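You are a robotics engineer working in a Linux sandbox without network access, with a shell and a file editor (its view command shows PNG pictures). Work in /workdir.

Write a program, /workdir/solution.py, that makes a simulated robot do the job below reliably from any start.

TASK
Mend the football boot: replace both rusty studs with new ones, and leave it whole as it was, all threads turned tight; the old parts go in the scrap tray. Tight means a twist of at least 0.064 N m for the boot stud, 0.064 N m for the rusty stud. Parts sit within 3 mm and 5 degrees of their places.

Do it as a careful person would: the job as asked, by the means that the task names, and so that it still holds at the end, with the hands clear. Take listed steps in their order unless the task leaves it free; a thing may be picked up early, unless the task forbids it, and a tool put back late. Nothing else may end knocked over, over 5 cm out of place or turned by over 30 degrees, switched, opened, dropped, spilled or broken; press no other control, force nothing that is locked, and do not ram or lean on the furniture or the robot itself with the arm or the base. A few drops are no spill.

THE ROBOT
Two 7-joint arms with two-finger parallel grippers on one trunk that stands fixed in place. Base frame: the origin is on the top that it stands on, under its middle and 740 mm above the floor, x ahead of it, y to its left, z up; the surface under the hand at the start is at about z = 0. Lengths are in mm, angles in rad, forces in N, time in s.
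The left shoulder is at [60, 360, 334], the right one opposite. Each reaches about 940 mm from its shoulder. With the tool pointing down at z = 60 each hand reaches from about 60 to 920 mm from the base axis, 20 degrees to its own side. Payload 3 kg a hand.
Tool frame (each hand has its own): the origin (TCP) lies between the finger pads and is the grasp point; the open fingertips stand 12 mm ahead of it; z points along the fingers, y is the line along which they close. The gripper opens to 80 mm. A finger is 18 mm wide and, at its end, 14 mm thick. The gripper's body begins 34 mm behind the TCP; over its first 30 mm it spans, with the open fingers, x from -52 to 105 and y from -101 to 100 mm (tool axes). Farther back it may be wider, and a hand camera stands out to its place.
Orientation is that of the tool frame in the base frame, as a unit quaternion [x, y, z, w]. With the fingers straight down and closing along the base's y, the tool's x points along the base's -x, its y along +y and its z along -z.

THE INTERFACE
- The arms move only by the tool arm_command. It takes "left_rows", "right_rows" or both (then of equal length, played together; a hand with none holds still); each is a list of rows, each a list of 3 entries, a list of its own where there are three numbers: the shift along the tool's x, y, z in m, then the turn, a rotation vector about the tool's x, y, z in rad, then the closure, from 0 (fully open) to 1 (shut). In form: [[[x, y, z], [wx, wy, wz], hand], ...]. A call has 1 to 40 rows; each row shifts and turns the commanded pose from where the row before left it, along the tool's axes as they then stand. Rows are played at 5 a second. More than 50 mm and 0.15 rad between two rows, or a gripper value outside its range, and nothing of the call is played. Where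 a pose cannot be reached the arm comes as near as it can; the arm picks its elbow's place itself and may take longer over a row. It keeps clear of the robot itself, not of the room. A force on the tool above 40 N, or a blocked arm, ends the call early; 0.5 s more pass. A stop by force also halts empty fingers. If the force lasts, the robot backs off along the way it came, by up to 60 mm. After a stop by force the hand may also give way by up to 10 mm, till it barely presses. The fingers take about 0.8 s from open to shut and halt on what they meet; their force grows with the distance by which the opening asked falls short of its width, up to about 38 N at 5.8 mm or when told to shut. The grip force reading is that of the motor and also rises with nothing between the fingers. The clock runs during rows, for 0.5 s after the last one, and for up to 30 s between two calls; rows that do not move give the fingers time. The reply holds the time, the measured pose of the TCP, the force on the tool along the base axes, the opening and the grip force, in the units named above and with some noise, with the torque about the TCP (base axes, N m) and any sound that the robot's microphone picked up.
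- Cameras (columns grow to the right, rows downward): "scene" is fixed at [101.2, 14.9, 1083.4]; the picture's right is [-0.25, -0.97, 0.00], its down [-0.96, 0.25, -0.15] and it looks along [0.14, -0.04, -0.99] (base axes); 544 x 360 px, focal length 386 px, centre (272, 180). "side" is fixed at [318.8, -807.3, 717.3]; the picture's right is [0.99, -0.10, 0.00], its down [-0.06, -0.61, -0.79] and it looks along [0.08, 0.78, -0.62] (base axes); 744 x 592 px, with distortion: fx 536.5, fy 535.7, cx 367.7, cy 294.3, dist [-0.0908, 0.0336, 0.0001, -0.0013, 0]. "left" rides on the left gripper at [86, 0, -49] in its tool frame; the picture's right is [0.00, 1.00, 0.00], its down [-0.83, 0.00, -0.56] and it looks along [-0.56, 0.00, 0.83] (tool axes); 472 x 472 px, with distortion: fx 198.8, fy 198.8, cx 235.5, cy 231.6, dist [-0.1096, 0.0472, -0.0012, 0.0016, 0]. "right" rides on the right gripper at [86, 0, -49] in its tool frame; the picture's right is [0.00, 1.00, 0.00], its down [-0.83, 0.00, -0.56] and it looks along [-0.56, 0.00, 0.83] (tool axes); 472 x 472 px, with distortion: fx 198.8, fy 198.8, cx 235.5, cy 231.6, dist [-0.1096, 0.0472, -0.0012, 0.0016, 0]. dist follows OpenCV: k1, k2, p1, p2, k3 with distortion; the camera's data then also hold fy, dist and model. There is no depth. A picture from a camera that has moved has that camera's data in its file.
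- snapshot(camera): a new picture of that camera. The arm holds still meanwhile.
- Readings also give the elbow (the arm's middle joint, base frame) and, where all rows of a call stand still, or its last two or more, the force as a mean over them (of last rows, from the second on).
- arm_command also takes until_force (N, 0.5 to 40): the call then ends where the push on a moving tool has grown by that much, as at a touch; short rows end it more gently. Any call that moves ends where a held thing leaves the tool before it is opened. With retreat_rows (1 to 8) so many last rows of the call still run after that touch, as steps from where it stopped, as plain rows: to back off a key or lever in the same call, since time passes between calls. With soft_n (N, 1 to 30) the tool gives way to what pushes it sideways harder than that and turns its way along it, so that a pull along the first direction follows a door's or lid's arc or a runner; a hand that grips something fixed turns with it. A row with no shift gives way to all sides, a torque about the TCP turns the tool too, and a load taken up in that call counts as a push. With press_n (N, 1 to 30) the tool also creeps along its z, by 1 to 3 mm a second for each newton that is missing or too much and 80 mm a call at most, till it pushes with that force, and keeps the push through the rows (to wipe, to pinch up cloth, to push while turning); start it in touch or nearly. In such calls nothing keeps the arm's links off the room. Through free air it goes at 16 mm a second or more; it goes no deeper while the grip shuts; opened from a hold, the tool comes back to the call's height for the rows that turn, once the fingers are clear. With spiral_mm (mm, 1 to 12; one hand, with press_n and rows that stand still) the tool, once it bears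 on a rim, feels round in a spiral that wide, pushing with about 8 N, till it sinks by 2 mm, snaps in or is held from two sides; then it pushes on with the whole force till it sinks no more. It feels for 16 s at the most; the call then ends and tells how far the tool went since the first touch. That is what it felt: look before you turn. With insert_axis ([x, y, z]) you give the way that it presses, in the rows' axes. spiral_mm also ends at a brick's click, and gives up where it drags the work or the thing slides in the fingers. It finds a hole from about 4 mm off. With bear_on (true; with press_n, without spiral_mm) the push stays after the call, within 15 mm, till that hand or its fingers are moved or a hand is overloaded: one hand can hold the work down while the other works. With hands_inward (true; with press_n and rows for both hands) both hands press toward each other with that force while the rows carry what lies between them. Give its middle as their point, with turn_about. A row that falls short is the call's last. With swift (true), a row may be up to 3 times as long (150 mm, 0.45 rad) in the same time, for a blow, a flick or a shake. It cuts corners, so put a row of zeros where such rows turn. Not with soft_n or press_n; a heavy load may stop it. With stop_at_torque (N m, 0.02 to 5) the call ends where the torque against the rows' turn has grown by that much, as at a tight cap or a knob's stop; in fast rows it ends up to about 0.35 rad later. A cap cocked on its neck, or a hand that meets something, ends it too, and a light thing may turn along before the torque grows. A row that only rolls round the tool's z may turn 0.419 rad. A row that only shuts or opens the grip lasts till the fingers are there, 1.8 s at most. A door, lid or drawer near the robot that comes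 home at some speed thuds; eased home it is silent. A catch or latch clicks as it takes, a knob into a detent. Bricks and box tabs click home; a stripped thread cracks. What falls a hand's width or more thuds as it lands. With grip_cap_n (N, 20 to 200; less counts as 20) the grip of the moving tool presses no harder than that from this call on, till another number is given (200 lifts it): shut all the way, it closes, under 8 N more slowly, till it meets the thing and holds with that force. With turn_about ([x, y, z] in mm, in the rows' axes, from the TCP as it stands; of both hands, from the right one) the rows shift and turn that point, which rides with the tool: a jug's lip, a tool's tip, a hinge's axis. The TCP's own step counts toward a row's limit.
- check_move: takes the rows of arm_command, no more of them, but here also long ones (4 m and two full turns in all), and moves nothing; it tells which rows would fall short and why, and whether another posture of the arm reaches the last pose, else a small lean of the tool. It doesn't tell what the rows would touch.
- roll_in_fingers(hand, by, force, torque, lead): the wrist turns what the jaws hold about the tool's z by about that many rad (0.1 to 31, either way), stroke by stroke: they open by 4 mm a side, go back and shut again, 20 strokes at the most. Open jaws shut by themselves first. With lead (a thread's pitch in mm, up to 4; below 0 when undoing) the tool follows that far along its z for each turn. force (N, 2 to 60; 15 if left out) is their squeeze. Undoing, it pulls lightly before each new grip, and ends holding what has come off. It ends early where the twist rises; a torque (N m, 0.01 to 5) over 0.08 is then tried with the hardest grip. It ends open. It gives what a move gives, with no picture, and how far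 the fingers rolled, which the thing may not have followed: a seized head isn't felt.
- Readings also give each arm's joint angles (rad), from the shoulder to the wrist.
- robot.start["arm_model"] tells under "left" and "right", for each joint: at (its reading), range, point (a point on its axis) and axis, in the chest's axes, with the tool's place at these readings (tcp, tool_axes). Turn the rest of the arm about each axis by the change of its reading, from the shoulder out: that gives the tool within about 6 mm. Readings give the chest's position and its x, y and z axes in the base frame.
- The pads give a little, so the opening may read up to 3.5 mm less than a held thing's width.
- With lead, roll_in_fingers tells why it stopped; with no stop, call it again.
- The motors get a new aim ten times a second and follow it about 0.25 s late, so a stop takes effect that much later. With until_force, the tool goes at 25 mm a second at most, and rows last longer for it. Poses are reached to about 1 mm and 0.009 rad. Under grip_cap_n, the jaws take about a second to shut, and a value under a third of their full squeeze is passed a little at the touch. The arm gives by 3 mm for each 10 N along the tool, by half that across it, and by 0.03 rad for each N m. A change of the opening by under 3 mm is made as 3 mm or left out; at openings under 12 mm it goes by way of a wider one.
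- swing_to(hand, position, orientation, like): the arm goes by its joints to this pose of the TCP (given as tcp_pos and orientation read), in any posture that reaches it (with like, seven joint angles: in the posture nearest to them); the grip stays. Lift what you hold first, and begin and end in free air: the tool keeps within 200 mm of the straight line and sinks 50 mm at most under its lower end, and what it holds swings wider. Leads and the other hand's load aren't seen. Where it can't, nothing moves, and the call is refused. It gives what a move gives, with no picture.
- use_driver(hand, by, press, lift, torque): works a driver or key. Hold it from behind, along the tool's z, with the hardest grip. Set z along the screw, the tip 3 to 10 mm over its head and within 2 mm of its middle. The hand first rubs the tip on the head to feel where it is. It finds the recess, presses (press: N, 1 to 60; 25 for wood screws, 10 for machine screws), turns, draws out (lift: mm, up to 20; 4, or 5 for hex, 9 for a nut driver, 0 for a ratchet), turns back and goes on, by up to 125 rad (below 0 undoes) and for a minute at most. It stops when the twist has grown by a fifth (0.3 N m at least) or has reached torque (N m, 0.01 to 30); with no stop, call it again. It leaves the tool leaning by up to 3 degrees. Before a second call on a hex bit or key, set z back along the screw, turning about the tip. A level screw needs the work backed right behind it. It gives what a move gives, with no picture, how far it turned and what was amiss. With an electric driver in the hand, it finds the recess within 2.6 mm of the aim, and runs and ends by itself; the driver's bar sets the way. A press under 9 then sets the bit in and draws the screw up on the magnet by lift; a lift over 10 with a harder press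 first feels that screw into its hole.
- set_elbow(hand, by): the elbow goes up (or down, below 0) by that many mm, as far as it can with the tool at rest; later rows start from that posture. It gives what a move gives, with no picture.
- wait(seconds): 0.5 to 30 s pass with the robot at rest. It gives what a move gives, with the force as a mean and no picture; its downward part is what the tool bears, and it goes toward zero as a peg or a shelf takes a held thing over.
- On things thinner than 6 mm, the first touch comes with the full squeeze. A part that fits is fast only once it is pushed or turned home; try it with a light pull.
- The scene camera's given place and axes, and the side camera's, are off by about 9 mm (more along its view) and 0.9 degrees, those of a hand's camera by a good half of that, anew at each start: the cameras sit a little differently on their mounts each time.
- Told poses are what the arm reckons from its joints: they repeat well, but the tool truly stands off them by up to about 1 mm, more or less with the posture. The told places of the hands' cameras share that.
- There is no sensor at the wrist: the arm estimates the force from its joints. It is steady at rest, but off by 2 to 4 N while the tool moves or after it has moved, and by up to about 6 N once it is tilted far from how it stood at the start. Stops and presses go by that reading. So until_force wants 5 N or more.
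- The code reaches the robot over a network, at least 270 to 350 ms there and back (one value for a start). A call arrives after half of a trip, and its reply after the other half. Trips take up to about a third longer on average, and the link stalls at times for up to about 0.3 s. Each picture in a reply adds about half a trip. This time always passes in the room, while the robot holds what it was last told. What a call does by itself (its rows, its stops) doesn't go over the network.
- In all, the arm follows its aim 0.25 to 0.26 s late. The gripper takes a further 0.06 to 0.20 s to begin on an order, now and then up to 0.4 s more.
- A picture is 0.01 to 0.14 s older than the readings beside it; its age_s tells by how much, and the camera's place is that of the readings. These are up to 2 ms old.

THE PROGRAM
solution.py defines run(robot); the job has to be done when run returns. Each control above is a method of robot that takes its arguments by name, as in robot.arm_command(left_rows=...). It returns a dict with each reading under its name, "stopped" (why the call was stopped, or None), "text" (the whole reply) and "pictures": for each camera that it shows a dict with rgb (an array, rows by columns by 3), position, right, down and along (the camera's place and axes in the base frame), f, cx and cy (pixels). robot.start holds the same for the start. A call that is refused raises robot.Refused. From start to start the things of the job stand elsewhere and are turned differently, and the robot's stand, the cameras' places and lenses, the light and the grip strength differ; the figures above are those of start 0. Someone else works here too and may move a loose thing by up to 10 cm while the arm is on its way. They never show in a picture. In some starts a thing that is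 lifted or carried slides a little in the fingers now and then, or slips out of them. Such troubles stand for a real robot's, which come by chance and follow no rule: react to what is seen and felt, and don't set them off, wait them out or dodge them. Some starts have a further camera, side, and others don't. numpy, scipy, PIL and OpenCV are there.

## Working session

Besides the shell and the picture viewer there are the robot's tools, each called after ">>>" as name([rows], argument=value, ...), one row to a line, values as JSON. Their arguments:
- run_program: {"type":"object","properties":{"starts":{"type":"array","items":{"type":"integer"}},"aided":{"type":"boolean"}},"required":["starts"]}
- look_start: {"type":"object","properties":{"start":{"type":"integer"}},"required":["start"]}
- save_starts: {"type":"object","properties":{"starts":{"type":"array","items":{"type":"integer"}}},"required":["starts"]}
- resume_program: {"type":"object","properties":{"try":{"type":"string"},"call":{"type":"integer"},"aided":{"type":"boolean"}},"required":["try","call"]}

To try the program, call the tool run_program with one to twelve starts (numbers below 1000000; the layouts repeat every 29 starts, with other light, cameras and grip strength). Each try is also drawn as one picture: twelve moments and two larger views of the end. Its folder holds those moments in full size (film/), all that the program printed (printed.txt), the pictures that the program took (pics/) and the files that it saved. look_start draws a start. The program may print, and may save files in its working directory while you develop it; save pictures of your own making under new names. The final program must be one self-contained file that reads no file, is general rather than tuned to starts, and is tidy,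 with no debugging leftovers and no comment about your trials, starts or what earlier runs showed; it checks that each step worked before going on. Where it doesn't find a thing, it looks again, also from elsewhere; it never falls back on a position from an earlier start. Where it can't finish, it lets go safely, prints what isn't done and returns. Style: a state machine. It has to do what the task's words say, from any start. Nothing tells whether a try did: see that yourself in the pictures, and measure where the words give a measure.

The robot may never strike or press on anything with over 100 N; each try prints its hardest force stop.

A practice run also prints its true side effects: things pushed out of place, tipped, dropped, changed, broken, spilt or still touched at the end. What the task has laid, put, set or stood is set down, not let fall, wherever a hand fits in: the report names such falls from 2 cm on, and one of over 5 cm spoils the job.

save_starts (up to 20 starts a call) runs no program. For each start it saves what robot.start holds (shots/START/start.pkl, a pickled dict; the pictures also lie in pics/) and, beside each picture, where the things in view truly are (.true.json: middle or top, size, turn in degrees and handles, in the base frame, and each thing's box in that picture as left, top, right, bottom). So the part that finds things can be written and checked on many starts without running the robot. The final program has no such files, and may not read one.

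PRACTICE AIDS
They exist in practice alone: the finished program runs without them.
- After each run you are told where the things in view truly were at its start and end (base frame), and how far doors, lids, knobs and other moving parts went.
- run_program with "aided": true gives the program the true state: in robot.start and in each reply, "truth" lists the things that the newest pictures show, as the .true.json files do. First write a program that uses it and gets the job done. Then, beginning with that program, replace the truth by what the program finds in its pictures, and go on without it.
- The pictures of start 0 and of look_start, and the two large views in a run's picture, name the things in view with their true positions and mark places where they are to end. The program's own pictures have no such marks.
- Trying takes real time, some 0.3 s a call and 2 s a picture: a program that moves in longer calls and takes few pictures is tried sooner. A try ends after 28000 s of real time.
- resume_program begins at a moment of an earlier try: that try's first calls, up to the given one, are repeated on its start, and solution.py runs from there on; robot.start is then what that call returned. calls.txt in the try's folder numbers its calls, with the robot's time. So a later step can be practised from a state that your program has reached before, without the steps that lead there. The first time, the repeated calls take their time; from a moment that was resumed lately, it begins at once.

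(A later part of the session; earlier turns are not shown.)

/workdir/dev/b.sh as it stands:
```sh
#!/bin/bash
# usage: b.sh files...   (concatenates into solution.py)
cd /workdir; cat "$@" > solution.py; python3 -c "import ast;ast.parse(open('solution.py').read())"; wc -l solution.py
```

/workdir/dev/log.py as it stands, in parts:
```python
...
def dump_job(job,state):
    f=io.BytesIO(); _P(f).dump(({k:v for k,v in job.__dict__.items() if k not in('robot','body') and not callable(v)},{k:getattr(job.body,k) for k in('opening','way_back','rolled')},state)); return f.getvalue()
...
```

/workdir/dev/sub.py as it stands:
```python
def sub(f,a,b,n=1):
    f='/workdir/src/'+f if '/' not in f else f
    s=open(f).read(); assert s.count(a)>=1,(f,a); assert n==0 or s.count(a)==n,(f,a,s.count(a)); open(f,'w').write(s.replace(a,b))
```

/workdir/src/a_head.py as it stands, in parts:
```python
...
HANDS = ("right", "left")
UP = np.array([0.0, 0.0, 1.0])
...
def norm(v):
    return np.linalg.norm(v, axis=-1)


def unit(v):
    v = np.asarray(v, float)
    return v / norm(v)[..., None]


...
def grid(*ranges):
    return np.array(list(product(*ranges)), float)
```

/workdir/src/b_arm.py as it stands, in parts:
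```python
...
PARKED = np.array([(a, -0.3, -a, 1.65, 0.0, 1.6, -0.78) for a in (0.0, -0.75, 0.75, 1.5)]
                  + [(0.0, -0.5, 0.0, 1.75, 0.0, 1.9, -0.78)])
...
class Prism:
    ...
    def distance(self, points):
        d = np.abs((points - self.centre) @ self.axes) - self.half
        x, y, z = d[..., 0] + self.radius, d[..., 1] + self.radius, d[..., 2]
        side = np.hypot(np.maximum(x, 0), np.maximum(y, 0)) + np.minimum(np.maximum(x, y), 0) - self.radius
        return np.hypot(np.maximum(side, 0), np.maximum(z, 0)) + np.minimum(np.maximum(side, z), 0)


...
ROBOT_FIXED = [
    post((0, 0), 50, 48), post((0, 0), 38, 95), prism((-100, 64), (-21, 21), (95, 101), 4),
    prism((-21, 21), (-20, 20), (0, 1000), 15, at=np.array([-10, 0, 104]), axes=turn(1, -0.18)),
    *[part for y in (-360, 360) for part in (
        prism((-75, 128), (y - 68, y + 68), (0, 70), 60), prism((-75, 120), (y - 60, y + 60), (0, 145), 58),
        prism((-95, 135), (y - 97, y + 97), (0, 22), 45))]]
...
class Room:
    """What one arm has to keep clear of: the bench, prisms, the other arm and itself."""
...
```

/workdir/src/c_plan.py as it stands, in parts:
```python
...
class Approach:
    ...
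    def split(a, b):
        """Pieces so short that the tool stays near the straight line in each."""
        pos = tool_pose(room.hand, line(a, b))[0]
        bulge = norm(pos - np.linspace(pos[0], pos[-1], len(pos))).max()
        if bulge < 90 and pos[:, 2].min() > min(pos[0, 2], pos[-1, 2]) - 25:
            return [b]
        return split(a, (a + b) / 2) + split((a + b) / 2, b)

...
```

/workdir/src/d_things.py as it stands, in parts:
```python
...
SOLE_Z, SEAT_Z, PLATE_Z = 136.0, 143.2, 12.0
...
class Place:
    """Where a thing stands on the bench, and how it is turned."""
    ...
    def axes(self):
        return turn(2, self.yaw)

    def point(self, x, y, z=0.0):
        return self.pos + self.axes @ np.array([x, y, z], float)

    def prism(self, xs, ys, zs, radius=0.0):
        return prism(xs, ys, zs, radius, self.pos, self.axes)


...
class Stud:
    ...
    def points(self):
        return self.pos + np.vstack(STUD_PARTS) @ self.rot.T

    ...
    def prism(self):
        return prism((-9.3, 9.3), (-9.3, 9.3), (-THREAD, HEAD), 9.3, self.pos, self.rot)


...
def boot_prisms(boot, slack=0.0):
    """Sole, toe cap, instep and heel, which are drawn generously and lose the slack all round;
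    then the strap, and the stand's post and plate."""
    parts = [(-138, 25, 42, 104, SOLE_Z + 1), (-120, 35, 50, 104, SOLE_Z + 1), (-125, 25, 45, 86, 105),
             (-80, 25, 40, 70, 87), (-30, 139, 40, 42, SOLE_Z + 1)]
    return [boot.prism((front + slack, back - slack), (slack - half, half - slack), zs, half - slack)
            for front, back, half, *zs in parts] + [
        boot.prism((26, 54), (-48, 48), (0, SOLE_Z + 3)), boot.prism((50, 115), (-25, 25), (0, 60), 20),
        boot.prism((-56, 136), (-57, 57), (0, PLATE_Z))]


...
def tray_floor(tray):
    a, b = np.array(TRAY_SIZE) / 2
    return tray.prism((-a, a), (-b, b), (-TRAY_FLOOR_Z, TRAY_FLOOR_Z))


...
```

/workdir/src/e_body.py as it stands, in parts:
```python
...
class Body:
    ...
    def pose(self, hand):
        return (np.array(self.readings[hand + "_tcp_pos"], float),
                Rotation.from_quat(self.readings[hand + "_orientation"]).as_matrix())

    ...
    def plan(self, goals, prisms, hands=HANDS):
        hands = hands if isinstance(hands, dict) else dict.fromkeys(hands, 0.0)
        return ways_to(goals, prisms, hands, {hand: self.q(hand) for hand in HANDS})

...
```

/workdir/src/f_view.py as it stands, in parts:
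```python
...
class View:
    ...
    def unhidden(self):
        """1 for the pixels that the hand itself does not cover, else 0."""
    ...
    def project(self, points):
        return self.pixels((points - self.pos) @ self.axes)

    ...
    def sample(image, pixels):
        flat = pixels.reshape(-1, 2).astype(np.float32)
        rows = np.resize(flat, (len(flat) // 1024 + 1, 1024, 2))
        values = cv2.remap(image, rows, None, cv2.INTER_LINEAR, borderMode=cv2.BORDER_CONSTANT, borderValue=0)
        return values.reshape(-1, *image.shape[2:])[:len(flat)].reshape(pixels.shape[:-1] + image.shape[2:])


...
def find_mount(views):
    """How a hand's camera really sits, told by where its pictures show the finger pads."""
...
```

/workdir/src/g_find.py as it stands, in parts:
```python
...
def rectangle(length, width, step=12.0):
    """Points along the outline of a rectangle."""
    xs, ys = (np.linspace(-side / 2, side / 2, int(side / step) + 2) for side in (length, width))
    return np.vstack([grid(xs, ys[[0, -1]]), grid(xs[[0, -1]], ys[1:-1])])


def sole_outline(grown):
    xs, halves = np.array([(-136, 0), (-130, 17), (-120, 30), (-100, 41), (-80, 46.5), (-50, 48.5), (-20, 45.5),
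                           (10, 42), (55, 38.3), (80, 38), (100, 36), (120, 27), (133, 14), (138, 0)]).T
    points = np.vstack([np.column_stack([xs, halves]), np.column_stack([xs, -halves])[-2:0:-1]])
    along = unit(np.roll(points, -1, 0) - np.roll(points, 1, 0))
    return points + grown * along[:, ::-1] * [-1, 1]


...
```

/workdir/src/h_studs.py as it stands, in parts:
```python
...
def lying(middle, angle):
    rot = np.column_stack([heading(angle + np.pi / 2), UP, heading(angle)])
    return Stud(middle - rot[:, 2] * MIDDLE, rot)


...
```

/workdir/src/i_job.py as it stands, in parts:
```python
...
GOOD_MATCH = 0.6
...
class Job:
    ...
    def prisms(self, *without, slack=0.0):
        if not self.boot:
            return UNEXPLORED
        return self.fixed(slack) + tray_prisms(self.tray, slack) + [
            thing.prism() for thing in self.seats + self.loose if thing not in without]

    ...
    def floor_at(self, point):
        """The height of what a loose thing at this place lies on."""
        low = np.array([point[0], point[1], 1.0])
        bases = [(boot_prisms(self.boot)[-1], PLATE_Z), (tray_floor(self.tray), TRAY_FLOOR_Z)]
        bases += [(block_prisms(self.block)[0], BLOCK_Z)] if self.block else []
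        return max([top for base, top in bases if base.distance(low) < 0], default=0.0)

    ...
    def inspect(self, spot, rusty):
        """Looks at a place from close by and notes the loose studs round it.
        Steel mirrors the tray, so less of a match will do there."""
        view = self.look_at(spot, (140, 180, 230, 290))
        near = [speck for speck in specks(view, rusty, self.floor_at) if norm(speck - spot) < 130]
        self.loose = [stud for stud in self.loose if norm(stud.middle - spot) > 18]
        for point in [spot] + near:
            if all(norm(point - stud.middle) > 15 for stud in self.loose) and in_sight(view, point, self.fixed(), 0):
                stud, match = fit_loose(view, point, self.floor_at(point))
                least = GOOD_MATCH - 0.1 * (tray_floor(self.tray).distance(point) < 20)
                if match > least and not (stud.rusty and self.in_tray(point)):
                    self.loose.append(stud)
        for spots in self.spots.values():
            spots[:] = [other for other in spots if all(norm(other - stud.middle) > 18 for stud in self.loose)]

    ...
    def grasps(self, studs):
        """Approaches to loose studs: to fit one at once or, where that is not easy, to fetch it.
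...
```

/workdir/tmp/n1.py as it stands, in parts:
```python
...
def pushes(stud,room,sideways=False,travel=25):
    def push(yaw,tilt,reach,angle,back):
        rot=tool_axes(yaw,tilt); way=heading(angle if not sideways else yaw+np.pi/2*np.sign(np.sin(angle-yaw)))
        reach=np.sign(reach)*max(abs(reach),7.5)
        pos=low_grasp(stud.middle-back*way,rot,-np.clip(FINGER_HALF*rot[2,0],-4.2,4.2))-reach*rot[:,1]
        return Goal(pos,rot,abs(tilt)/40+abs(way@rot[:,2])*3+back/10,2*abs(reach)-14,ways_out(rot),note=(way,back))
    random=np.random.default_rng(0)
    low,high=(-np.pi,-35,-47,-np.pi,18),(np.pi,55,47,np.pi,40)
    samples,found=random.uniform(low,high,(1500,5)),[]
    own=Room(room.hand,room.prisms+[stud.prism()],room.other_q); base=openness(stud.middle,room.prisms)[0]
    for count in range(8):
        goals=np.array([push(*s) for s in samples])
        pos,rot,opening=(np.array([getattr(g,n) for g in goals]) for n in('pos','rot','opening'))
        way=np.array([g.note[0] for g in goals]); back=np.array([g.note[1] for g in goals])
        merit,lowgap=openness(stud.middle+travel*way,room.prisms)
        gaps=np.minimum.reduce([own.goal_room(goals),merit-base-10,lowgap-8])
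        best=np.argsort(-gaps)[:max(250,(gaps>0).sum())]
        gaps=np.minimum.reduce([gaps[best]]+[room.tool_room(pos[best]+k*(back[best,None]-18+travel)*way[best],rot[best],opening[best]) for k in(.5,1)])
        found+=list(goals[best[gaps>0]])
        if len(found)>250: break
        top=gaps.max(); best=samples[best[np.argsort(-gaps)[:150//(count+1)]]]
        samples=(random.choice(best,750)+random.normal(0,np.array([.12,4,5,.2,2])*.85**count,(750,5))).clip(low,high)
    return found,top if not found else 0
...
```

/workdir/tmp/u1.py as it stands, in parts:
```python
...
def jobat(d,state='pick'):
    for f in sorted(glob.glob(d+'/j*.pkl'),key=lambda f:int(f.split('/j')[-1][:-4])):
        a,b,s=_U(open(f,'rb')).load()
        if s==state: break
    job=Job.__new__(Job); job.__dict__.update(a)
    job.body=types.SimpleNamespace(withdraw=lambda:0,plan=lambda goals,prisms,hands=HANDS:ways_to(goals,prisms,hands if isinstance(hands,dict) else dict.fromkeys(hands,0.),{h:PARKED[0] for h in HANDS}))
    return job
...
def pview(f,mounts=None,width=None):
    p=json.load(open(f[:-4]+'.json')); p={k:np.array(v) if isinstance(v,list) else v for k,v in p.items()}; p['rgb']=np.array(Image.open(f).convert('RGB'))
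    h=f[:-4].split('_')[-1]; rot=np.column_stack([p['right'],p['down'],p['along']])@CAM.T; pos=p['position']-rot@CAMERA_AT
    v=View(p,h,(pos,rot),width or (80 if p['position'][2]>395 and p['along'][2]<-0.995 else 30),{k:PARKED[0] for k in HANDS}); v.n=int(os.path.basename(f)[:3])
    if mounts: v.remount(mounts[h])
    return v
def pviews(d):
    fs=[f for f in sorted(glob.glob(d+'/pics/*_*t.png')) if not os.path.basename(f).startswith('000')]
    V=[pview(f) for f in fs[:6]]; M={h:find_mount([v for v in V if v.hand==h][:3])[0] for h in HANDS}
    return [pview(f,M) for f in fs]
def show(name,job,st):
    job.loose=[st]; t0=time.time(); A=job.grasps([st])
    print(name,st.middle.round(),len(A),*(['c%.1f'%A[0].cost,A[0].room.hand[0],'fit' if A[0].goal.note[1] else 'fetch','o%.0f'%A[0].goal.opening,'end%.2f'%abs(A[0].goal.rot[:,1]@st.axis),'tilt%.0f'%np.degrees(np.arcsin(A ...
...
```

View /workdir/runs/058_start162/pics/314_left.png

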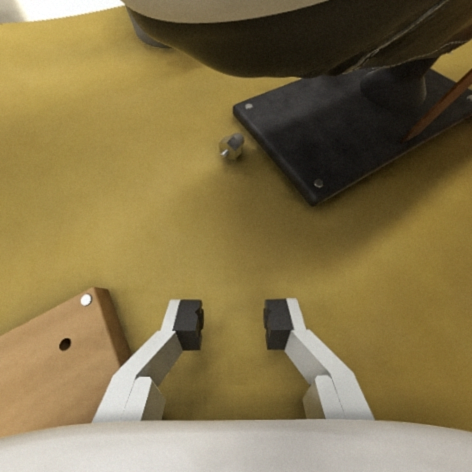

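View /workdir/tmp/ma.png

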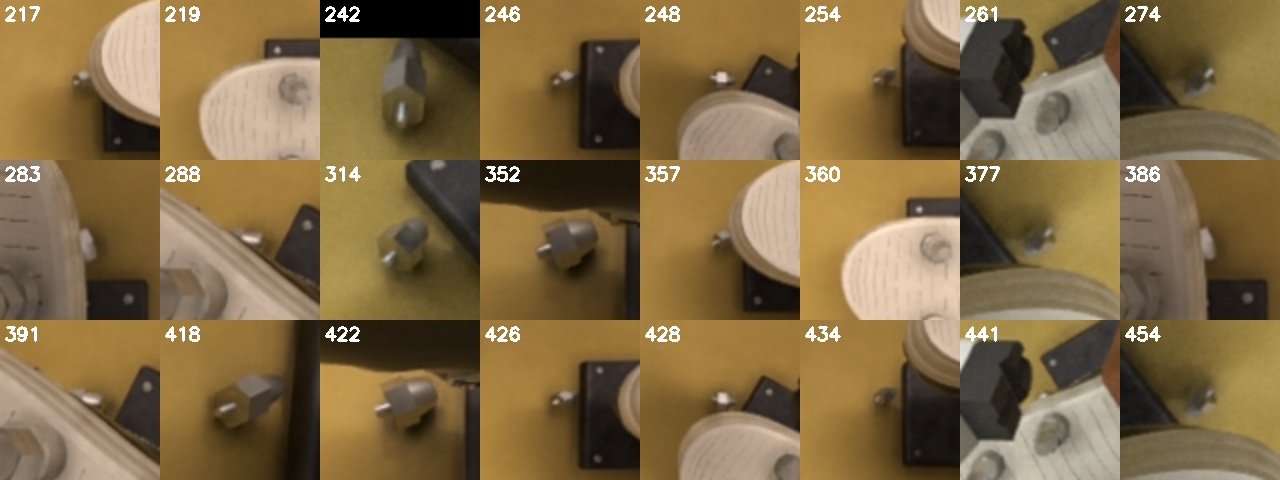

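```bash
cd /workdir; cat > tmp/u3.py <<'EOF'
exec(open('/workdir/tmp/u1.py').read().split("if __name__")[0])
job=jobat('runs/047_start104'); print(job.boot, job.block)
V={v.n:v for v in pviews('runs/058_start162')}; ims=[]
for n in (314,352,418):
    v=V[n]; im=cv2.resize(v.picture['rgb'],None,fx=2,fy=2)
    def poly(P,c):
        for p in v.project(P)*2: cv2.circle(im,tuple(int(x) for x in p),1,c,-1)
    poly(np.array([job.boot.point(x+40,y,PLATE_Z) for x,y in rectangle(192,114,4)]),(0,255,0))
    poly(np.array([job.boot.point(x,y,SOLE_Z) for x,y in sole_outline(0)]),(255,0,0))
    poly(lying(np.array([227,-44,8.]),np.radians(-245)).points(),(0,255,255))
    c=(v.project(np.array([227,-44,8.]))*2).astype(int); ims.append(np.pad(im,((250,250),(250,250),(0,0)))[c[1]:c[1]+500,c[0]+40:c[0]+460])
cv2.imwrite('tmp/m.png',np.hstack(ims)[...,::-1])
EOF
OMP_NUM_THREADS=1 python3 tmp/u3.py
```

```text
Place(pos=array([245.94,  49.74,   0.  ]), yaw=np.float64(1.5700928894446067)) Place(pos=array([ 328.58, -218.9 ,    0.  ]), yaw=np.float64(-0.022829946587201336))
```

View /workdir/tmp/m.png

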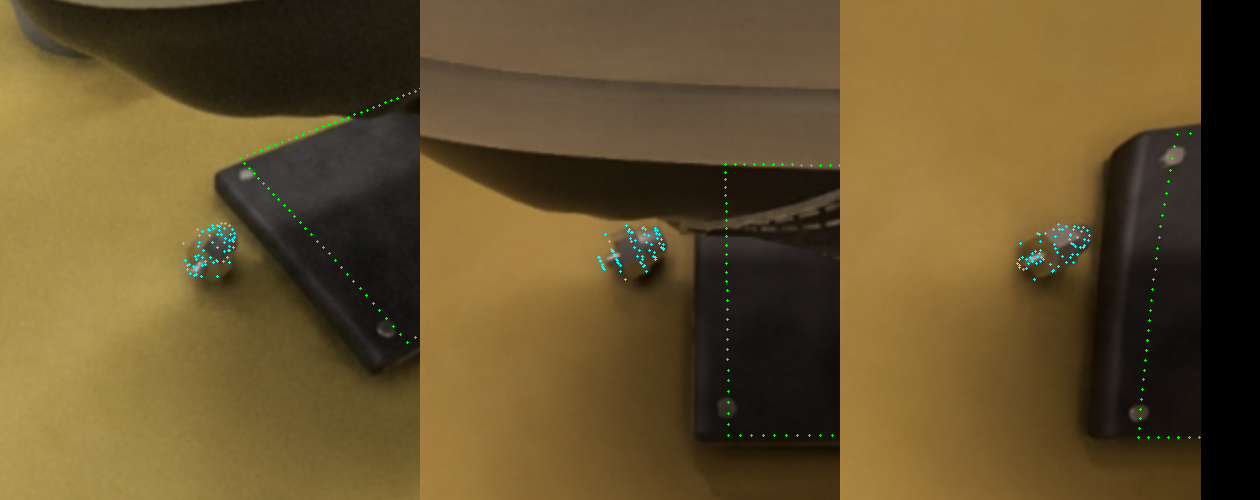

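```bash
cd /workdir; cat > tmp/u4.py <<'EOF'
exec(open('/workdir/tmp/u1.py').read().split("if __name__")[0])
ims=[]
for d,bp,yaw in (('058_start162',(246,50),90),('058_start165',(246,-100),90),('058_start166',(246,-200),90),('058_start161',(254,0),-90)):
    boot=Place(np.array([*bp,0.]),np.radians(yaw)); V=pviews('runs/'+d)
    xs,ys=np.arange(-120,181,.5),np.arange(-90,91,.5)
    P=(boot.pos+grid(xs,ys,(PLATE_Z,))@boot.axes.T).reshape(len(xs),len(ys),3); C=P[::8,::8]
    tot=np.zeros(P.shape); w=np.zeros(P.shape[:2])+1e-6
    for v in V:
        if norm(v.pos-boot.pos)>620: continue
        ray=C[...,None,:]+np.arange(14,260,8)[:,None]*unit(v.pos-C)[...,None,:]
        vis=np.min([p.distance(ray).min(-1) for p in boot_prisms(boot)[:-1]],0)>3
        vis=cv2.resize(vis.astype(np.float32),P.shape[1::-1])>0.99
        px=v.project(P); t=vis*v.sample(v.unhidden(),px)*(200/norm(P-v.pos))**4
        tot+=t[...,None]*v.sample(v.picture['rgb'].astype(np.float32),px); w+=t
    im=np.ascontiguousarray(((tot/w[...,None]/255)**.6*255).astype(np.uint8).transpose(1,0,2))
    for x,y in rectangle(192,114,6): cv2.circle(im,(int((x+40+120)*2),int((y+90)*2)),1,(0,255,0),-1)
    ims.append(im)
cv2.imwrite('tmp/m.png',np.vstack([np.hstack(ims[:2]),np.hstack(ims[2:])])[...,::-1])
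EOF
OMP_NUM_THREADS=1 python3 tmp/u4.py
```

```text
(no output)
```

View /workdir/tmp/m.png

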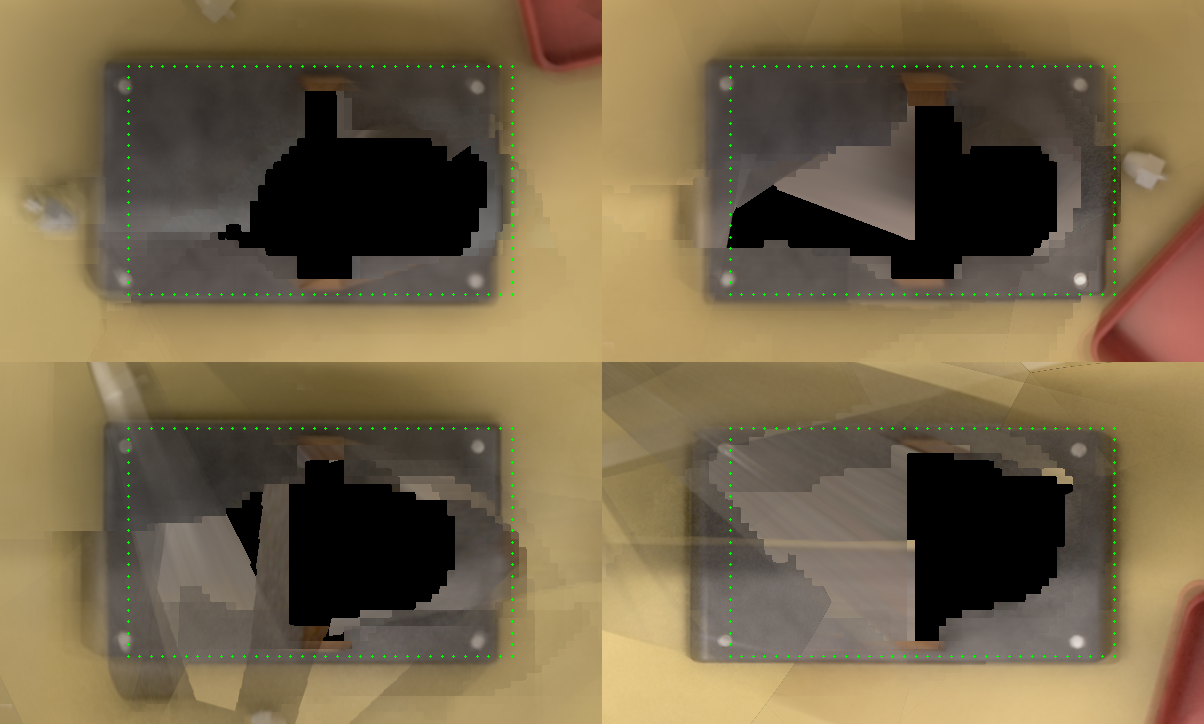

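```bash
cd /workdir; cat > tmp/e.py <<'EOF'
exec(open('/workdir/dev/sub.py').read())
sub('d_things.py','boot.prism((-56, 136), (-57, 57), (0, PLATE_Z))','boot.prism((-68, 129), (-59, 59), (0, PLATE_Z))')
EOF
python3 tmp/e.py; sed -i 's/merit-base-10/merit-base-7/' tmp/n1.py; (OMP_NUM_THREADS=1 python3 tmp/n1.py a > tmp/o1.txt 2>&1 & OMP_NUM_THREADS=1 python3 tmp/n1.py b > tmp/o2.txt 2>&1; wait); cat tmp/o1.txt tmp/o2.txt
```

```text
slack 0 grasps [0, 0]
  sideways True 0 [np.float64(-9.9), np.float64(-9.9)] 0 5+0s
  sideways False 0 [np.float64(-4.4), np.float64(-4.4)] 0 5+0s
slack 4 grasps [0, 0]
  sideways True 0 [np.float64(-5.9), np.float64(-5.9)] 0 6+0s
  sideways False 0 [np.float64(-3.8), np.float64(-3.8)] 0 5+0s
slack 5.5 grasps [0, 0]
  sideways True 0 [np.float64(-5.2), np.float64(-5.1)] 0 5+0s
  sideways False 0 [np.float64(-2.8), np.float64(-2.9)] 0 5+0s
slack 0 grasps [24, 24]
  sideways True 0 [np.float64(-0.2), np.float64(-0.2)] 0 5+0s
  sideways False 548 [0, 0] 6 right c7.2 tilt 37 way [1.   0.04 0.  ] tool [-0.41 -0.85 -0.32] o74 5+6s
slack 4 grasps [281, 281]
  sideways True 876 [0, 0] 6 right c5.8 tilt 18 way [0.92 0.38 0.  ] tool [ 0. -1.  0.] o80 5+7s
  sideways False 970 [0, 0] 6 right c6.8 tilt 33 way [1.   0.04 0.  ] tool [-0.42 -0.87 -0.27] o65 5+6s
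slack 5.5 grasps [593, 593]
  sideways True 942 [0, 0] 6 right c6.0 tilt -28 way [0.96 0.28 0.  ] tool [ 0.  1. -0.] o80 4+5s
  sideways False 526 [0, 0] 6 right c6.0 tilt 29 way [0.93 0.36 0.  ] tool [ 0.1  -0.99  0.06] o77 4+6s
```

```bash
cd /workdir; cat > tmp/n2.py <<'EOF'
exec(open('/workdir/tmp/n1.py').read().split("if __name__=='__main__':\n    j,m")[0])
part=int(sys.argv[1]); rnd=np.random.default_rng(part)
if part==0: show('165',jobat('runs/054_start107'),lying(np.array([250,52,8.]),np.radians(26-90)))
dirs=['runs/054_start107','runs/047_start104','runs/054_start102','runs/054_start129','runs/054_start150','runs/054_start119']
t00=time.time()
while time.time()-t00<480:
    d=dirs[rnd.integers(len(dirs))]; job=jobat(d); job.loose=[]; OUT=job.boot.prism((-138,139),(-50,50),(-500,500),50)
    x,y=rnd.uniform(-170,175),rnd.uniform(-85,85); m=job.boot.point(x,y,8); m[2]+=job.floor_at(m); st=lying(m,rnd.uniform(0,6.3))
    if min(p.distance(st.points()+UP).min() for p in job.prisms(slack=4)+ROBOT_FIXED)<-0.5 or (m[2]>10 and job.floor_at(m+(m-job.boot.point(30,0))*[.08,.1,0])<1): continue
    out=OUT.distance(m)
    if out<-30: continue
    job.loose=[st]; A=job.grasps([st]); job.loose=[]; res='grasp c%.1f'%A[0].cost if A else 'NONE'
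    if not A:
        for slack in (0,4,5.5):
            P=job.prisms(slack=slack); G=[g for h in HANDS for g in pushes(st,Room(h,P,PARKED[0]))[0]]
            A=job.body.plan(G,P+[st.prism()])
            if A: res='PUSH slack %.0f tilt %.0f way %s tool %s'%(slack,np.degrees(np.arcsin(A[0].goal.rot[2,0])),(A[0].goal.note[0]@job.boot.axes).round(1),(A[0].goal.note[0]@A[0].goal.rot).round(1)); break
    print(d[5:],'(%.0f,%.0f,%.0f) out %.0f'%(x,y,m[2],out),res,flush=True)
EOF
(OMP_NUM_THREADS=1 python3 tmp/n2.py 0 > tmp/o1.txt 2>&1 & OMP_NUM_THREADS=1 python3 tmp/n2.py 1 > tmp/o2.txt 2>&1; wait); head -1 tmp/o1.txt; (tail -n +2 tmp/o1.txt; cat tmp/o2.txt) | sort -k4 -n
```

```text
165 [250.  52.   8.] 6 c9.4 r fetch o76 end0.04 tilt-26 off [-2. 27. -8.] 10s
054_start129 (-92,21,8) out -29 NONE
054_start150 (-41,-31,20) out -19 NONE
054_start107 (-100,-37,8) out -11 grasp c11.6
047_start104 (-100,-40,8) out -8 grasp c7.9
054_start129 (6,43,20) out -7 NONE
054_start102 (102,-44,20) out -4 grasp c12.7
054_start119 (-85,46,8) out -4 NONE
054_start119 (103,44,20) out -4 grasp c13.3
047_start104 (118,-37,20) out -3 grasp c10.3
054_start107 (5,48,20) out -2 grasp c14.8
054_start119 (105,-46,20) out -2 grasp c6.7
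054_start129 (-1,-49,20) out -1 grasp c11.4
054_start129 (66,49,20) out -1 grasp c11.7
054_start102 (-30,-51,20) out 1 grasp c11.0
047_start104 (18,-52,20) out 2 grasp c9.7
054_start150 (-123,38,8) out 2 grasp c8.7
054_start150 (83,-53,20) out 3 grasp c8.9
054_start150 (107,-52,20) out 5 grasp c6.6
047_start104 (-80,58,8) out 8 grasp c13.2
054_start102 (-130,39,8) out 8 grasp c7.6
054_start107 (-90,58,8) out 8 grasp c17.0
054_start129 (150,-10,8) out 12 grasp c9.2
047_start104 (-92,-64,8) out 14 grasp c6.5
054_start119 (-148,24,8) out 15 grasp c7.0
054_start150 (-109,62,8) out 15 grasp c7.4
054_start150 (147,32,8) out 16 grasp c9.4
054_start150 (-150,-28,8) out 18 grasp c5.7
054_start102 (157,-7,8) out 19 grasp c8.8
054_start150 (-156,5,8) out 19 grasp c6.2
054_start129 (155,-23,8) out 20 grasp c7.3
054_start102 (-17,73,8) out 23 grasp c8.6
054_start129 (111,70,8) out 23 grasp c11.3
054_start119 (107,72,8) out 24 grasp c12.6
054_start119 (18,74,8) out 24 grasp c10.1
054_start150 (165,3,8) out 26 grasp c7.6
054_start119 (-77,-78,8) out 28 grasp c5.5
054_start129 (46,78,8) out 28 grasp c11.0
047_start104 (20,-80,8) out 30 grasp c6.1
054_start107 (33,-81,8) out 31 grasp c8.1
054_start107 (-3,82,8) out 32 grasp c6.3
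054_start119 (-148,55,8) out 32 grasp c10.2
054_start119 (-75,-84,8) out 34 grasp c5.1
054_start150 (-33,-84,8) out 34 grasp c8.9
054_start107 (-38,85,8) out 35 grasp c7.9
054_start119 (-164,44,8) out 38 grasp c9.5
054_start102 (158,-60,8) out 42 grasp c10.3
054_start119 (160,-60,8) out 43 grasp c5.8
054_start150 (151,-74,8) out 46 grasp c5.2
054_start150 (-165,62,8) out 49 grasp c5.1
054_start150 (-169,61,8) out 51 grasp c3.6
```

```bash
cd /workdir; cat > tmp/u5.py <<'EOF'
import glob,re,numpy as np
T,F=[],[]
for d in sorted(glob.glob('runs/04[4-9]*')+glob.glob('runs/05*')):
    try: L=open(d+'/log.txt').read()
    except Exception: continue
    for m in re.finditer(r'fit (\S+) \[([^\]]*)\] ax \[[^\]]*\] (rusty)? ?(?:err \[([^\]]*)\])?',L):
        e=np.linalg.norm([float(x) for x in m.group(4).split()]) if m.group(4) else 99
        (T if e<7 else F).append((float(m.group(1)),d[5:],[float(x) for x in m.group(2).split()],round(e),m.group(3)))
print(len(T),len(F)); print('true',np.percentile([t[0] for t in T],[0,2,5,10,50])); print('false',np.percentile([t[0] for t in F],[50,75,90,100]))
for f in sorted(F,key=lambda f:-f[0])[:22]: print(f)
print('low true'); 
for f in sorted(T,key=lambda f:f[0])[:14]: print(f)
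EOF
python3 tmp/u5.py
```

```text
126 223
true [0.35   0.35   0.4125 0.445  0.78  ]
false [0.46  0.765 0.86  0.92 ]
(0.92, '047_start104', [334.0, 37.0, 8.0], 99, None)
(0.92, '047_start104', [334.0, 38.0, 8.0], 99, None)
(0.92, '047_start113', [561.0, 359.0, 8.0], 99, None)
(0.92, '047_start95', [559.0, 361.0, 8.0], 99, None)
(0.91, '047_start104', [334.0, 37.0, 8.0], 99, None)
(0.91, '047_start95', [559.0, 361.0, 8.0], 99, None)
(0.9, '047_start110', [387.0, 9.0, 8.0], 99, None)
(0.89, '047_start107', [371.0, -108.0, 8.0], 99, None)
(0.89, '047_start113', [560.0, 358.0, 8.0], 99, None)
(0.89, '047_start97', [338.0, -199.0, 8.0], 99, None)
(0.88, '047_start104', [275.0, -125.0, 8.0], 99, None)
(0.87, '047_start101', [396.0, -295.0, 8.0], 99, None)
(0.87, '047_start104', [274.0, -124.0, 8.0], 99, None)
(0.87, '047_start109', [357.0, -339.0, 8.0], 99, None)
(0.87, '047_start111', [371.0, -138.0, 8.0], 99, None)
(0.87, '047_start113', [256.0, -207.0, 8.0], 99, None)
(0.87, '047_start113', [256.0, -207.0, 8.0], 99, None)
(0.87, '047_start114', [210.0, -185.0, 8.0], 99, None)
(0.87, '047_start98', [520.0, -321.0, 8.0], 99, None)
(0.86, '047_start101', [396.0, -295.0, 8.0], 99, None)
(0.86, '047_start101', [439.0, 241.0, 8.0], 99, None)
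(0.86, '047_start101', [438.0, 241.0, 8.0], 99, None)
low true
(0.35, '053_start122', [361.0, -269.0, 8.0], 5, None)
(0.35, '053_start122', [361.0, -269.0, 8.0], 5, None)
(0.35, '054_start122', [361.0, -271.0, 8.0], 6, None)
(0.35, '054_start122', [361.0, -270.0, 8.0], 5, None)
(0.36, '054_start102', [174.0, -88.0, 8.0], 7, None)
(0.38, '054_start150', [480.0, -285.0, 8.0], 7, 'rusty')
(0.41, '054_start150', [178.0, 217.0, 8.0], 5, None)
(0.42, '054_start150', [479.0, -281.0, 12.0], 5, 'rusty')
(0.42, '054_start150', [479.0, -281.0, 12.0], 6, 'rusty')
(0.42, '054_start150', [479.0, -282.0, 12.0], 6, 'rusty')
(0.42, '054_start150', [479.0, -284.0, 8.0], 6, 'rusty')
(0.43, '054_start150', [479.0, -281.0, 12.0], 5, 'rusty')
(0.44, '054_start113', [418.0, 356.0, 8.0], 6, None)
(0.45, '054_start150', [178.0, 218.0, 8.0], 5, None)
```

```bash
cd /workdir; sed -i 's/        (T if e<7 else F)/        if m.group(4): (T if e<7 else F)/' tmp/u5.py; python3 tmp/u5.py | head -22; grep -n -B3 -A2 "fit 0.35" runs/054_start122/log.txt | cut -c1-170 | head -24
```

```text
126 109
true [0.35   0.35   0.4125 0.445  0.78  ]
false [0.26 0.44 0.58 0.7 ]
(0.7, '053_start129', [511.0, 431.0, 8.0], 10, None)
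(0.7, '054_start129', [392.0, 395.0, 8.0], 8, None)
(0.69, '053_start129', [511.0, 432.0, 8.0], 10, None)
(0.68, '054_start107', [385.0, -442.0, 8.0], 10, None)
(0.68, '054_start107', [384.0, -442.0, 8.0], 10, None)
(0.67, '053_start122', [409.0, -373.0, 8.0], 9, None)
(0.67, '053_start122', [410.0, -372.0, 8.0], 8, None)
(0.66, '053_start129', [509.0, 438.0, 8.0], 9, None)
(0.64, '053_start129', [508.0, 438.0, 8.0], 10, None)
(0.6, '054_start122', [235.0, 79.0, 20.0], 12, None)
(0.58, '054_start122', [237.0, 80.0, 20.0], 10, None)
(0.58, '054_start95', [194.0, -50.0, 20.0], 99, None)
(0.47, '054_start150', [194.0, -61.0, 8.0], 144, None)
(0.46, '054_start122', [244.0, 119.0, 20.0], 133, None)
(0.46, '054_start122', [246.0, 120.0, 20.0], 134, None)
(0.46, '054_start150', [194.0, -61.0, 8.0], 144, None)
(0.46, '054_start150', [295.0, 121.0, 20.0], 134, None)
(0.46, '054_start150', [295.0, 121.0, 20.0], 134, None)
(0.45, '054_start119', [295.0, -159.0, 8.0], 73, None)
131-[106] t591 arm_c l 15 {'until_force': 10} -> [374.5, -246.1, 26.5] w 29.0 F [0.6, 0.0, -0.3] 
132-  near l #0/11 c3.5 [ 364. -265.   14.] y60 t4 o28 n7
133-[107] snap left
134:  fit 0.35 [ 361. -271.    8.] ax [-0.4 -0.9  0. ]  err [-3.2 -4.8  0. ] tool [-5.7 -0.5 -0.4] ang 5
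135-[108] t596 arm_c l 15 {'until_force': 15} -> [373.5, -247.6, 73.8] w 29.0 F [1.4, -0.2, -1.9] 
136-[109] t599 swing l   -> [570.8, 25.1, 523.7] w 29.0 F [1.2, -1.0, -1.4] dq 0.08 q [ 0.62  0.07 -0.01  1.53 -0.09  1.39 -0.97]
--
152-[122] t642 arm_c l 16 {'until_force': 10} -> [375.3, -247.0, 26.3] w 29.0 F [1.6, 0.6, -0.2] 
153-  near l #0/11 c3.4 [ 364. -264.   14.] y60 t4 o28 n7
154-[123] snap left
155:  fit 0.35 [ 361. -270.    8.] ax [-0.4 -0.9  0. ]  err [-2.9 -3.8  0. ] tool [-4.7 -0.7 -0.4] ang 4
156-[124] t647 arm_c l 15 {'until_force': 8} -> [363.6, -263.1, 13.9] w 29.0 F [1.9, 1.0, 0.0] 
157-[125] t648 arm_c l 1  -> [363.7, -263.1, 14.1] w 17.0 F [2.5, 1.4, 0.0] 
```

```bash
cd /workdir; cat > tmp/e.py <<'EOF'
exec(open('/workdir/dev/sub.py').read())
sub('i_job.py','''        """Looks at a place from close by and notes the loose studs round it.
        Steel mirrors the tray, so less of a match will do there."""
''','''        """Looks at a place from close by and notes the loose studs round it. A stud in a shadow, or one that
        mirrors the tray, matches poorly; that will do after fruitless searches, except where there are screws."""
''')
sub('i_job.py','''                least = GOOD_MATCH - 0.1 * (tray_floor(self.tray).distance(point) < 20)
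''','''                least = GOOD_MATCH - 0.1 * (self.searches > 1 and self.floor_at(point) < PLATE_Z)
''')
EOF
python3 tmp/e.py; sed -n '100,200p' runs/058_start165/calls.txt | awk '{printf "%s:%s(%s) ", $1, substr($4,1,5), $2}' | cut -c1-1800; cat > tmp/u6.py <<'EOF'
exec(open('/workdir/tmp/u1.py').read().split("if __name__")[0])
V={v.n:v for v in pviews('runs/'+sys.argv[1])}; ims=[]
for n in map(int,sys.argv[2:]):
    v=V[n]; im=cv2.resize(v.picture['rgb'][170:400,121:351],(320,320)); cv2.putText(im,'%d %s'%(n,v.pose[0].round().astype(int)),(4,20),0,.55,(255,255,255),2); ims.append(im)
ims+=[ims[0]*0]*(-len(ims)%4)
cv2.imwrite('tmp/m.png',np.vstack([np.hstack(ims[i:i+4]) for i in range(0,len(ims),4)])[...,::-1])
EOF
OMP_NUM_THREADS=1 python3 tmp/u6.py 058_start165 142 153 158 184 194 205 267 275 280 285 297 305
```

```text
100:arm_c(640.5) 101:snaps(641.0) 102:arm_c(646.0) 103:swing(651.0) 104:check(651.4) 105:arm_c(653.7) 106:snaps(654.1) 107:arm_c(656.8) 108:swing(661.2) 109:check(661.6) 110:arm_c(665.7) 111:snaps(666.1) 112:arm_c(670.1) 113:arm_c(671.6) 114:arm_c(676.8) 115:swing(680.5) 116:swing(682.6) 117:swing(684.7) 118:swing(686.7) 119:check(687.1) 120:arm_c(689.6) 121:snaps(690.0) 122:arm_c(692.3) 123:arm_c(696.1) 124:arm_c(697.7) 125:arm_c(715.0) 126:arm_c(717.7) 127:arm_c(719.0) 128:arm_c(722.9) 129:check(723.9) 130:arm_c(726.1) 131:snaps(726.5) 132:arm_c(729.0) 133:check(729.8) 134:arm_c(732.3) 135:snaps(732.7) 136:arm_c(735.0) 137:arm_c(739.5) 138:arm_c(741.1) 139:arm_c(758.6) 140:arm_c(761.3) 141:arm_c(765.2) 142:swing(769.1) 143:swing(771.4) 144:swing(773.1) 145:swing(774.9) 146:check(775.3) 147:arm_c(778.3) 148:arm_c(780.6) 149:arm_c(784.1) 150:arm_c(786.1) 151:arm_c(787.5) 152:arm_c(791.4) 153:swing(794.5) 154:swing(797.3) 155:arm_c(798.6) 156:swing(800.4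) 157:swing(802.2) 158:check(802.6) 159:arm_c(804.1) 160:snaps(804.4) 161:arm_c(806.4) 162:swing(809.3) 163:swing(811.9) 164:arm_c(813.9) 165:swing(816.6) 166:swing(819.2) 167:check(819.6) 168:arm_c(822.9) 169:snaps(823.3) 170:arm_c(827.6) 171:arm_c(829.1) 172:arm_c(834.0) 173:arm_c(835.1) 174:swing(839.8) 175:swing(841.3) 176:swing(842.8) 177:swing(844.9) 178:check(845.3) 179:arm_c(847.6) 180:snaps(848.0) 181:arm_c(850.5) 182:arm_c(854.1) 183:arm_c(855.6) 184:arm_c(860.4) 185:arm_c(861.8) 186:arm_c(865.8) 187:swing(870.6) 188:swing(872.5) 189:arm_c(874.9) 190:swing(876.8) 191:swing(878.9) 192:check(879.3) 193:arm_c(881.6) 194:arm_c(885.5) 195:roll_(927.7) 196:arm_c(928.8) 197:arm_c(931.7) 198:arm_c(935.7) 199:arm_c(939.0) 200:swing(940.5) 
```

View /workdir/tmp/m.png

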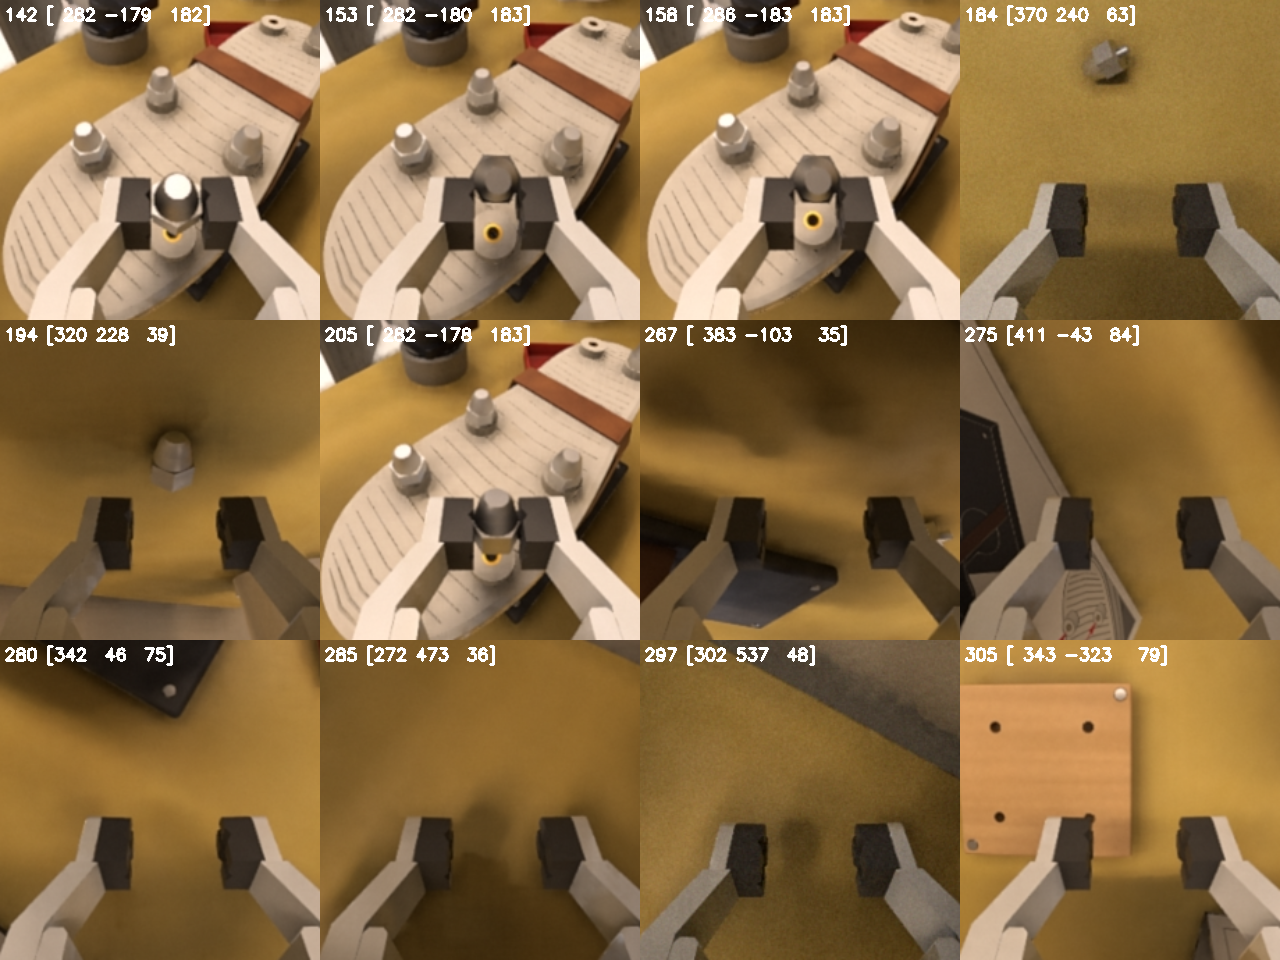

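```bash
cd /workdir; cat > tmp/u7.py <<'EOF'
exec(open('/workdir/tmp/u1.py').read().split("if __name__")[0])
job=jobat('runs/054_start107'); fs=[f for f in sorted(glob.glob('runs/058_start165/pics/*_*t.png')) if not os.path.basename(f).startswith('000')]
V=[pview(f) for f in fs[:6]]; job.mounts={h:find_mount([v for v in V if v.hand==h][:3])[0] for h in HANDS}
for s in job.seats: s.stud='missing' if norm(s.pos[:2]-[276,-174])<5 else 'good'
print([s.stud for s in job.seats],job.tray,job.scrap)
job.loose=[]; job.spots={True:[],False:[]}; job.body=types.SimpleNamespace(opening=dict.fromkeys(HANDS,30.),way_back={h:[] for h in HANDS},rolled=dict.fromkeys(HANDS,0.))
open('tmp/resume.py','w').write('RESUME=%r\n'%base64.b64encode(dump_job(job,'search')).decode())
EOF
OMP_NUM_THREADS=1 python3 tmp/u7.py; dev/b.sh src/[a-y]_*.py dev/log.py tmp/resume.py dev/drun.py; grep -n "snaps" runs/058_start165/calls.txt | sed -n '36,48p' | tr '\n' ';'
```

```text
['missing', 'good', 'good', 'good', 'good', 'good'] Place(pos=array([163.28, 100.16,   0.  ]), yaw=np.float64(2.313179748762972)) [array([163.2,  99.8,   0. ]), array([144.6, 120.5,   0. ])]
1982 solution.py
342:342 1459.8 s snapshot;350:350 1481.3 s snapshot;354:354 1492.6 s snapshot;356:356 1495.1 s snapshot;358:358 1498.3 s snapshot;362:362 1505.9 s snapshot;364:364 1508.5 s snapshot;366:366 1511.7 s snapshot;369:369 1518.9 s snapshot;373:373 1524.9 s snapshot;376:376 1530.6 s snapshot;384:384 1549.0 s snapshot;389:389 1575.2 s snapshot;
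```

>>> resume_program(try="runs/058_start165", call=358, aided=true)

```text
start 165: the program ran to its end; ended at 2079 s after 167 calls; force stops 0; side effects: none; picture: runs/059_start165/film.png
truly, at the start (base frame, mm): boot stud middle [266.0, 8.0, 150.0], turned -90.0 degrees; boot stud middle [386.0, -452.0, 8.0], turned 10.0 degrees; boot stud middle [276.0, -118.0, 150.0], turned -90.0 degrees; boot stud middle [215.0, -118.0, 150.0], turned -90.0 degrees; boot stud middle [371.0, -108.0, 8.0], turned -177.0 degrees; boot stud middle [216.0, -174.0, 150.0], turned -90.0 degrees; rusty stud middle [226.0, 8.0, 150.0], turned -90.0 degrees; rusty stud middle [276.0, -174.0, 150.0], turned -90.0 degrees; scrap top [162.0, 103.0, 4.0], turned 133.0 degrees; leaflet middle [556.0, -85.0, 133.0], turned -100.0 degrees
truly, at the end (base frame, mm): boot stud middle [266.0, 8.0, 150.0], turned -90.0 degrees; boot stud middle [226.0, 8.0, 150.0], turned -29.0 degrees; boot stud middle [276.0, -118.0, 150.0], turned -90.0 degrees; boot stud middle [215.0, -118.0, 150.0], turned -90.0 degrees; boot stud middle [276.0, -174.0, 150.0], turned 121.0 degrees; boot stud middle [216.0, -174.0, 150.0], turned -90.0 degrees; rusty stud middle [147.0, 121.0, 17.0], turned -150.0 degrees; rusty stud middle [168.0, 100.0, 17.0], turned 120.0 degrees; scrap top [162.0, 104.0, 4.0], turned 133.0 degrees
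undone [] states 16
```

```bash
cd /workdir; OMP_NUM_THREADS=1 timeout 570 python3 tmp/g1.py src | head -8; dev/b.sh src/*.py; awk 'length>120{print FILENAME": "FNR": "length}' solution.py; grep -c -E "truth|pickle|RESUME|log\(\"" solution.py; diff tmp/final_v3.py solution.py; rm -rf src_bak11; cp -r src src_bak11; cp solution.py tmp/final_v4.py
```

```text
054_start119 [ 186. -232.    8.] 3 c11.2 l fetch o79 end0.53 off [-1. 26. -6.] 20s
054_start122 [247.  81.  20.] 6 c9.7 r fetch o37 end0.87 off [ -1.   0. -10.] 11s
054_start150 [125. -35.   8.] 18 c7.8 r fetch o35 end0.89 off [-2.  1. -6.] 17s
054_start150 [ 138. -112.    8.] 16 c6.1 l fetch o36 end0.98 off [-4.  1. -7.] 18s
054_start129 [141. -76.   8.] 6 c6.1 l fetch o30 end0.23 off [ 4.  0. -7.] 44s
054_start95 [ 119. -114.    8.] 3 c4.0 l fetch o29 end0.07 off [ 2. -0. -6.] 5s
054_start102 [177. -94.   8.] 3 c3.0 l fetch o28 end0.00 off [-2.  0. -7.] 3s
tray case [183. 215.   8.] 6 c6.5 r fetch o35 end0.84 off [ 0.  1. -5.] 8s
1892 solution.py
0
585c585
<         boot.prism((-56, 136), (-57, 57), (0, PLATE_Z))]
---
>         boot.prism((-68, 129), (-59, 59), (0, PLATE_Z))]
1664,1665c1664,1665
<         """Looks at a place from close by and notes the loose studs round it.
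<         Steel mirrors the tray, so less of a match will do there."""
---
>         """Looks at a place from close by and notes the loose studs round it. A stud in a shadow, or one that
>         mirrors the tray, matches poorly; that will do after fruitless searches, except where there are screws."""
1672c1672
<                 least = GOOD_MATCH - 0.1 * (tray_floor(self.tray).distance(point) < 20)
---
>                 least = GOOD_MATCH - 0.1 * (self.searches > 1 and self.floor_at(point) < PLATE_Z)
Traceback (most recent call last):
  File "/workdir/tmp/g1.py", line 19, in <module>
    p=job.tray.point(x,y,8); p[2]+=job.floor_at(p); show('by tray %d %d %d'%(x,y,a),job,lying(p,job.tray.yaw+np.radians(a)))
                                                    ~~~~^^^^^^^^^^^^^^^^^^^^^^^^^^^^^^^^^^^^^^^^^^^^^^^^^^^^^^^^^^^^^^^^^^^^
  File "/workdir/tmp/g1.py", line 12, in show
    print(name,st.middle.round(),len(A),*(['c%.1f'%A[0].cost,A[0].room.hand[0],'fit' if A[0].goal.note[1] else 'fetch','o%.0f'%A[0].goal.opening,'end%.2f'%abs(A[0].goal.rot[:,1]@st.axis),'off',((A[0].goal.pos-st.middle)@A[0].goal.rot).round()] if A else []),'%.0fs'%(time.time()-t0),flush=True)
    ~~~~~^^^^^^^^^^^^^^^^^^^^^^^^^^^^^^^^^^^^^^^^^^^^^^^^^^^^^^^^^^^^^^^^^^^^^^^^^^^^^^^^^^^^^^^^^^^^^^^^^^^^^^^^^^^^^^^^^^^^^^^^^^^^^^^^^^^^^^^^^^^^^^^^^^^^^^^^^^^^^^^^^^^^^^^^^^^^^^^^^^^^^^^^^^^^^^^^^^^^^^^^^^^^^^^^^^^^^^^^^^^^^^^^^^^^^^^^^^^^^^^^^^^^^^^^^^^^^^^^^^^^^^^^^^^^^^^^^^^^^^^^^^^^^
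BrokenPipeError: [Errno 32] Broken pipe
Exception ignored on flushing sys.stdout:
BrokenPipeError: [Errno 32] Broken pipe
```

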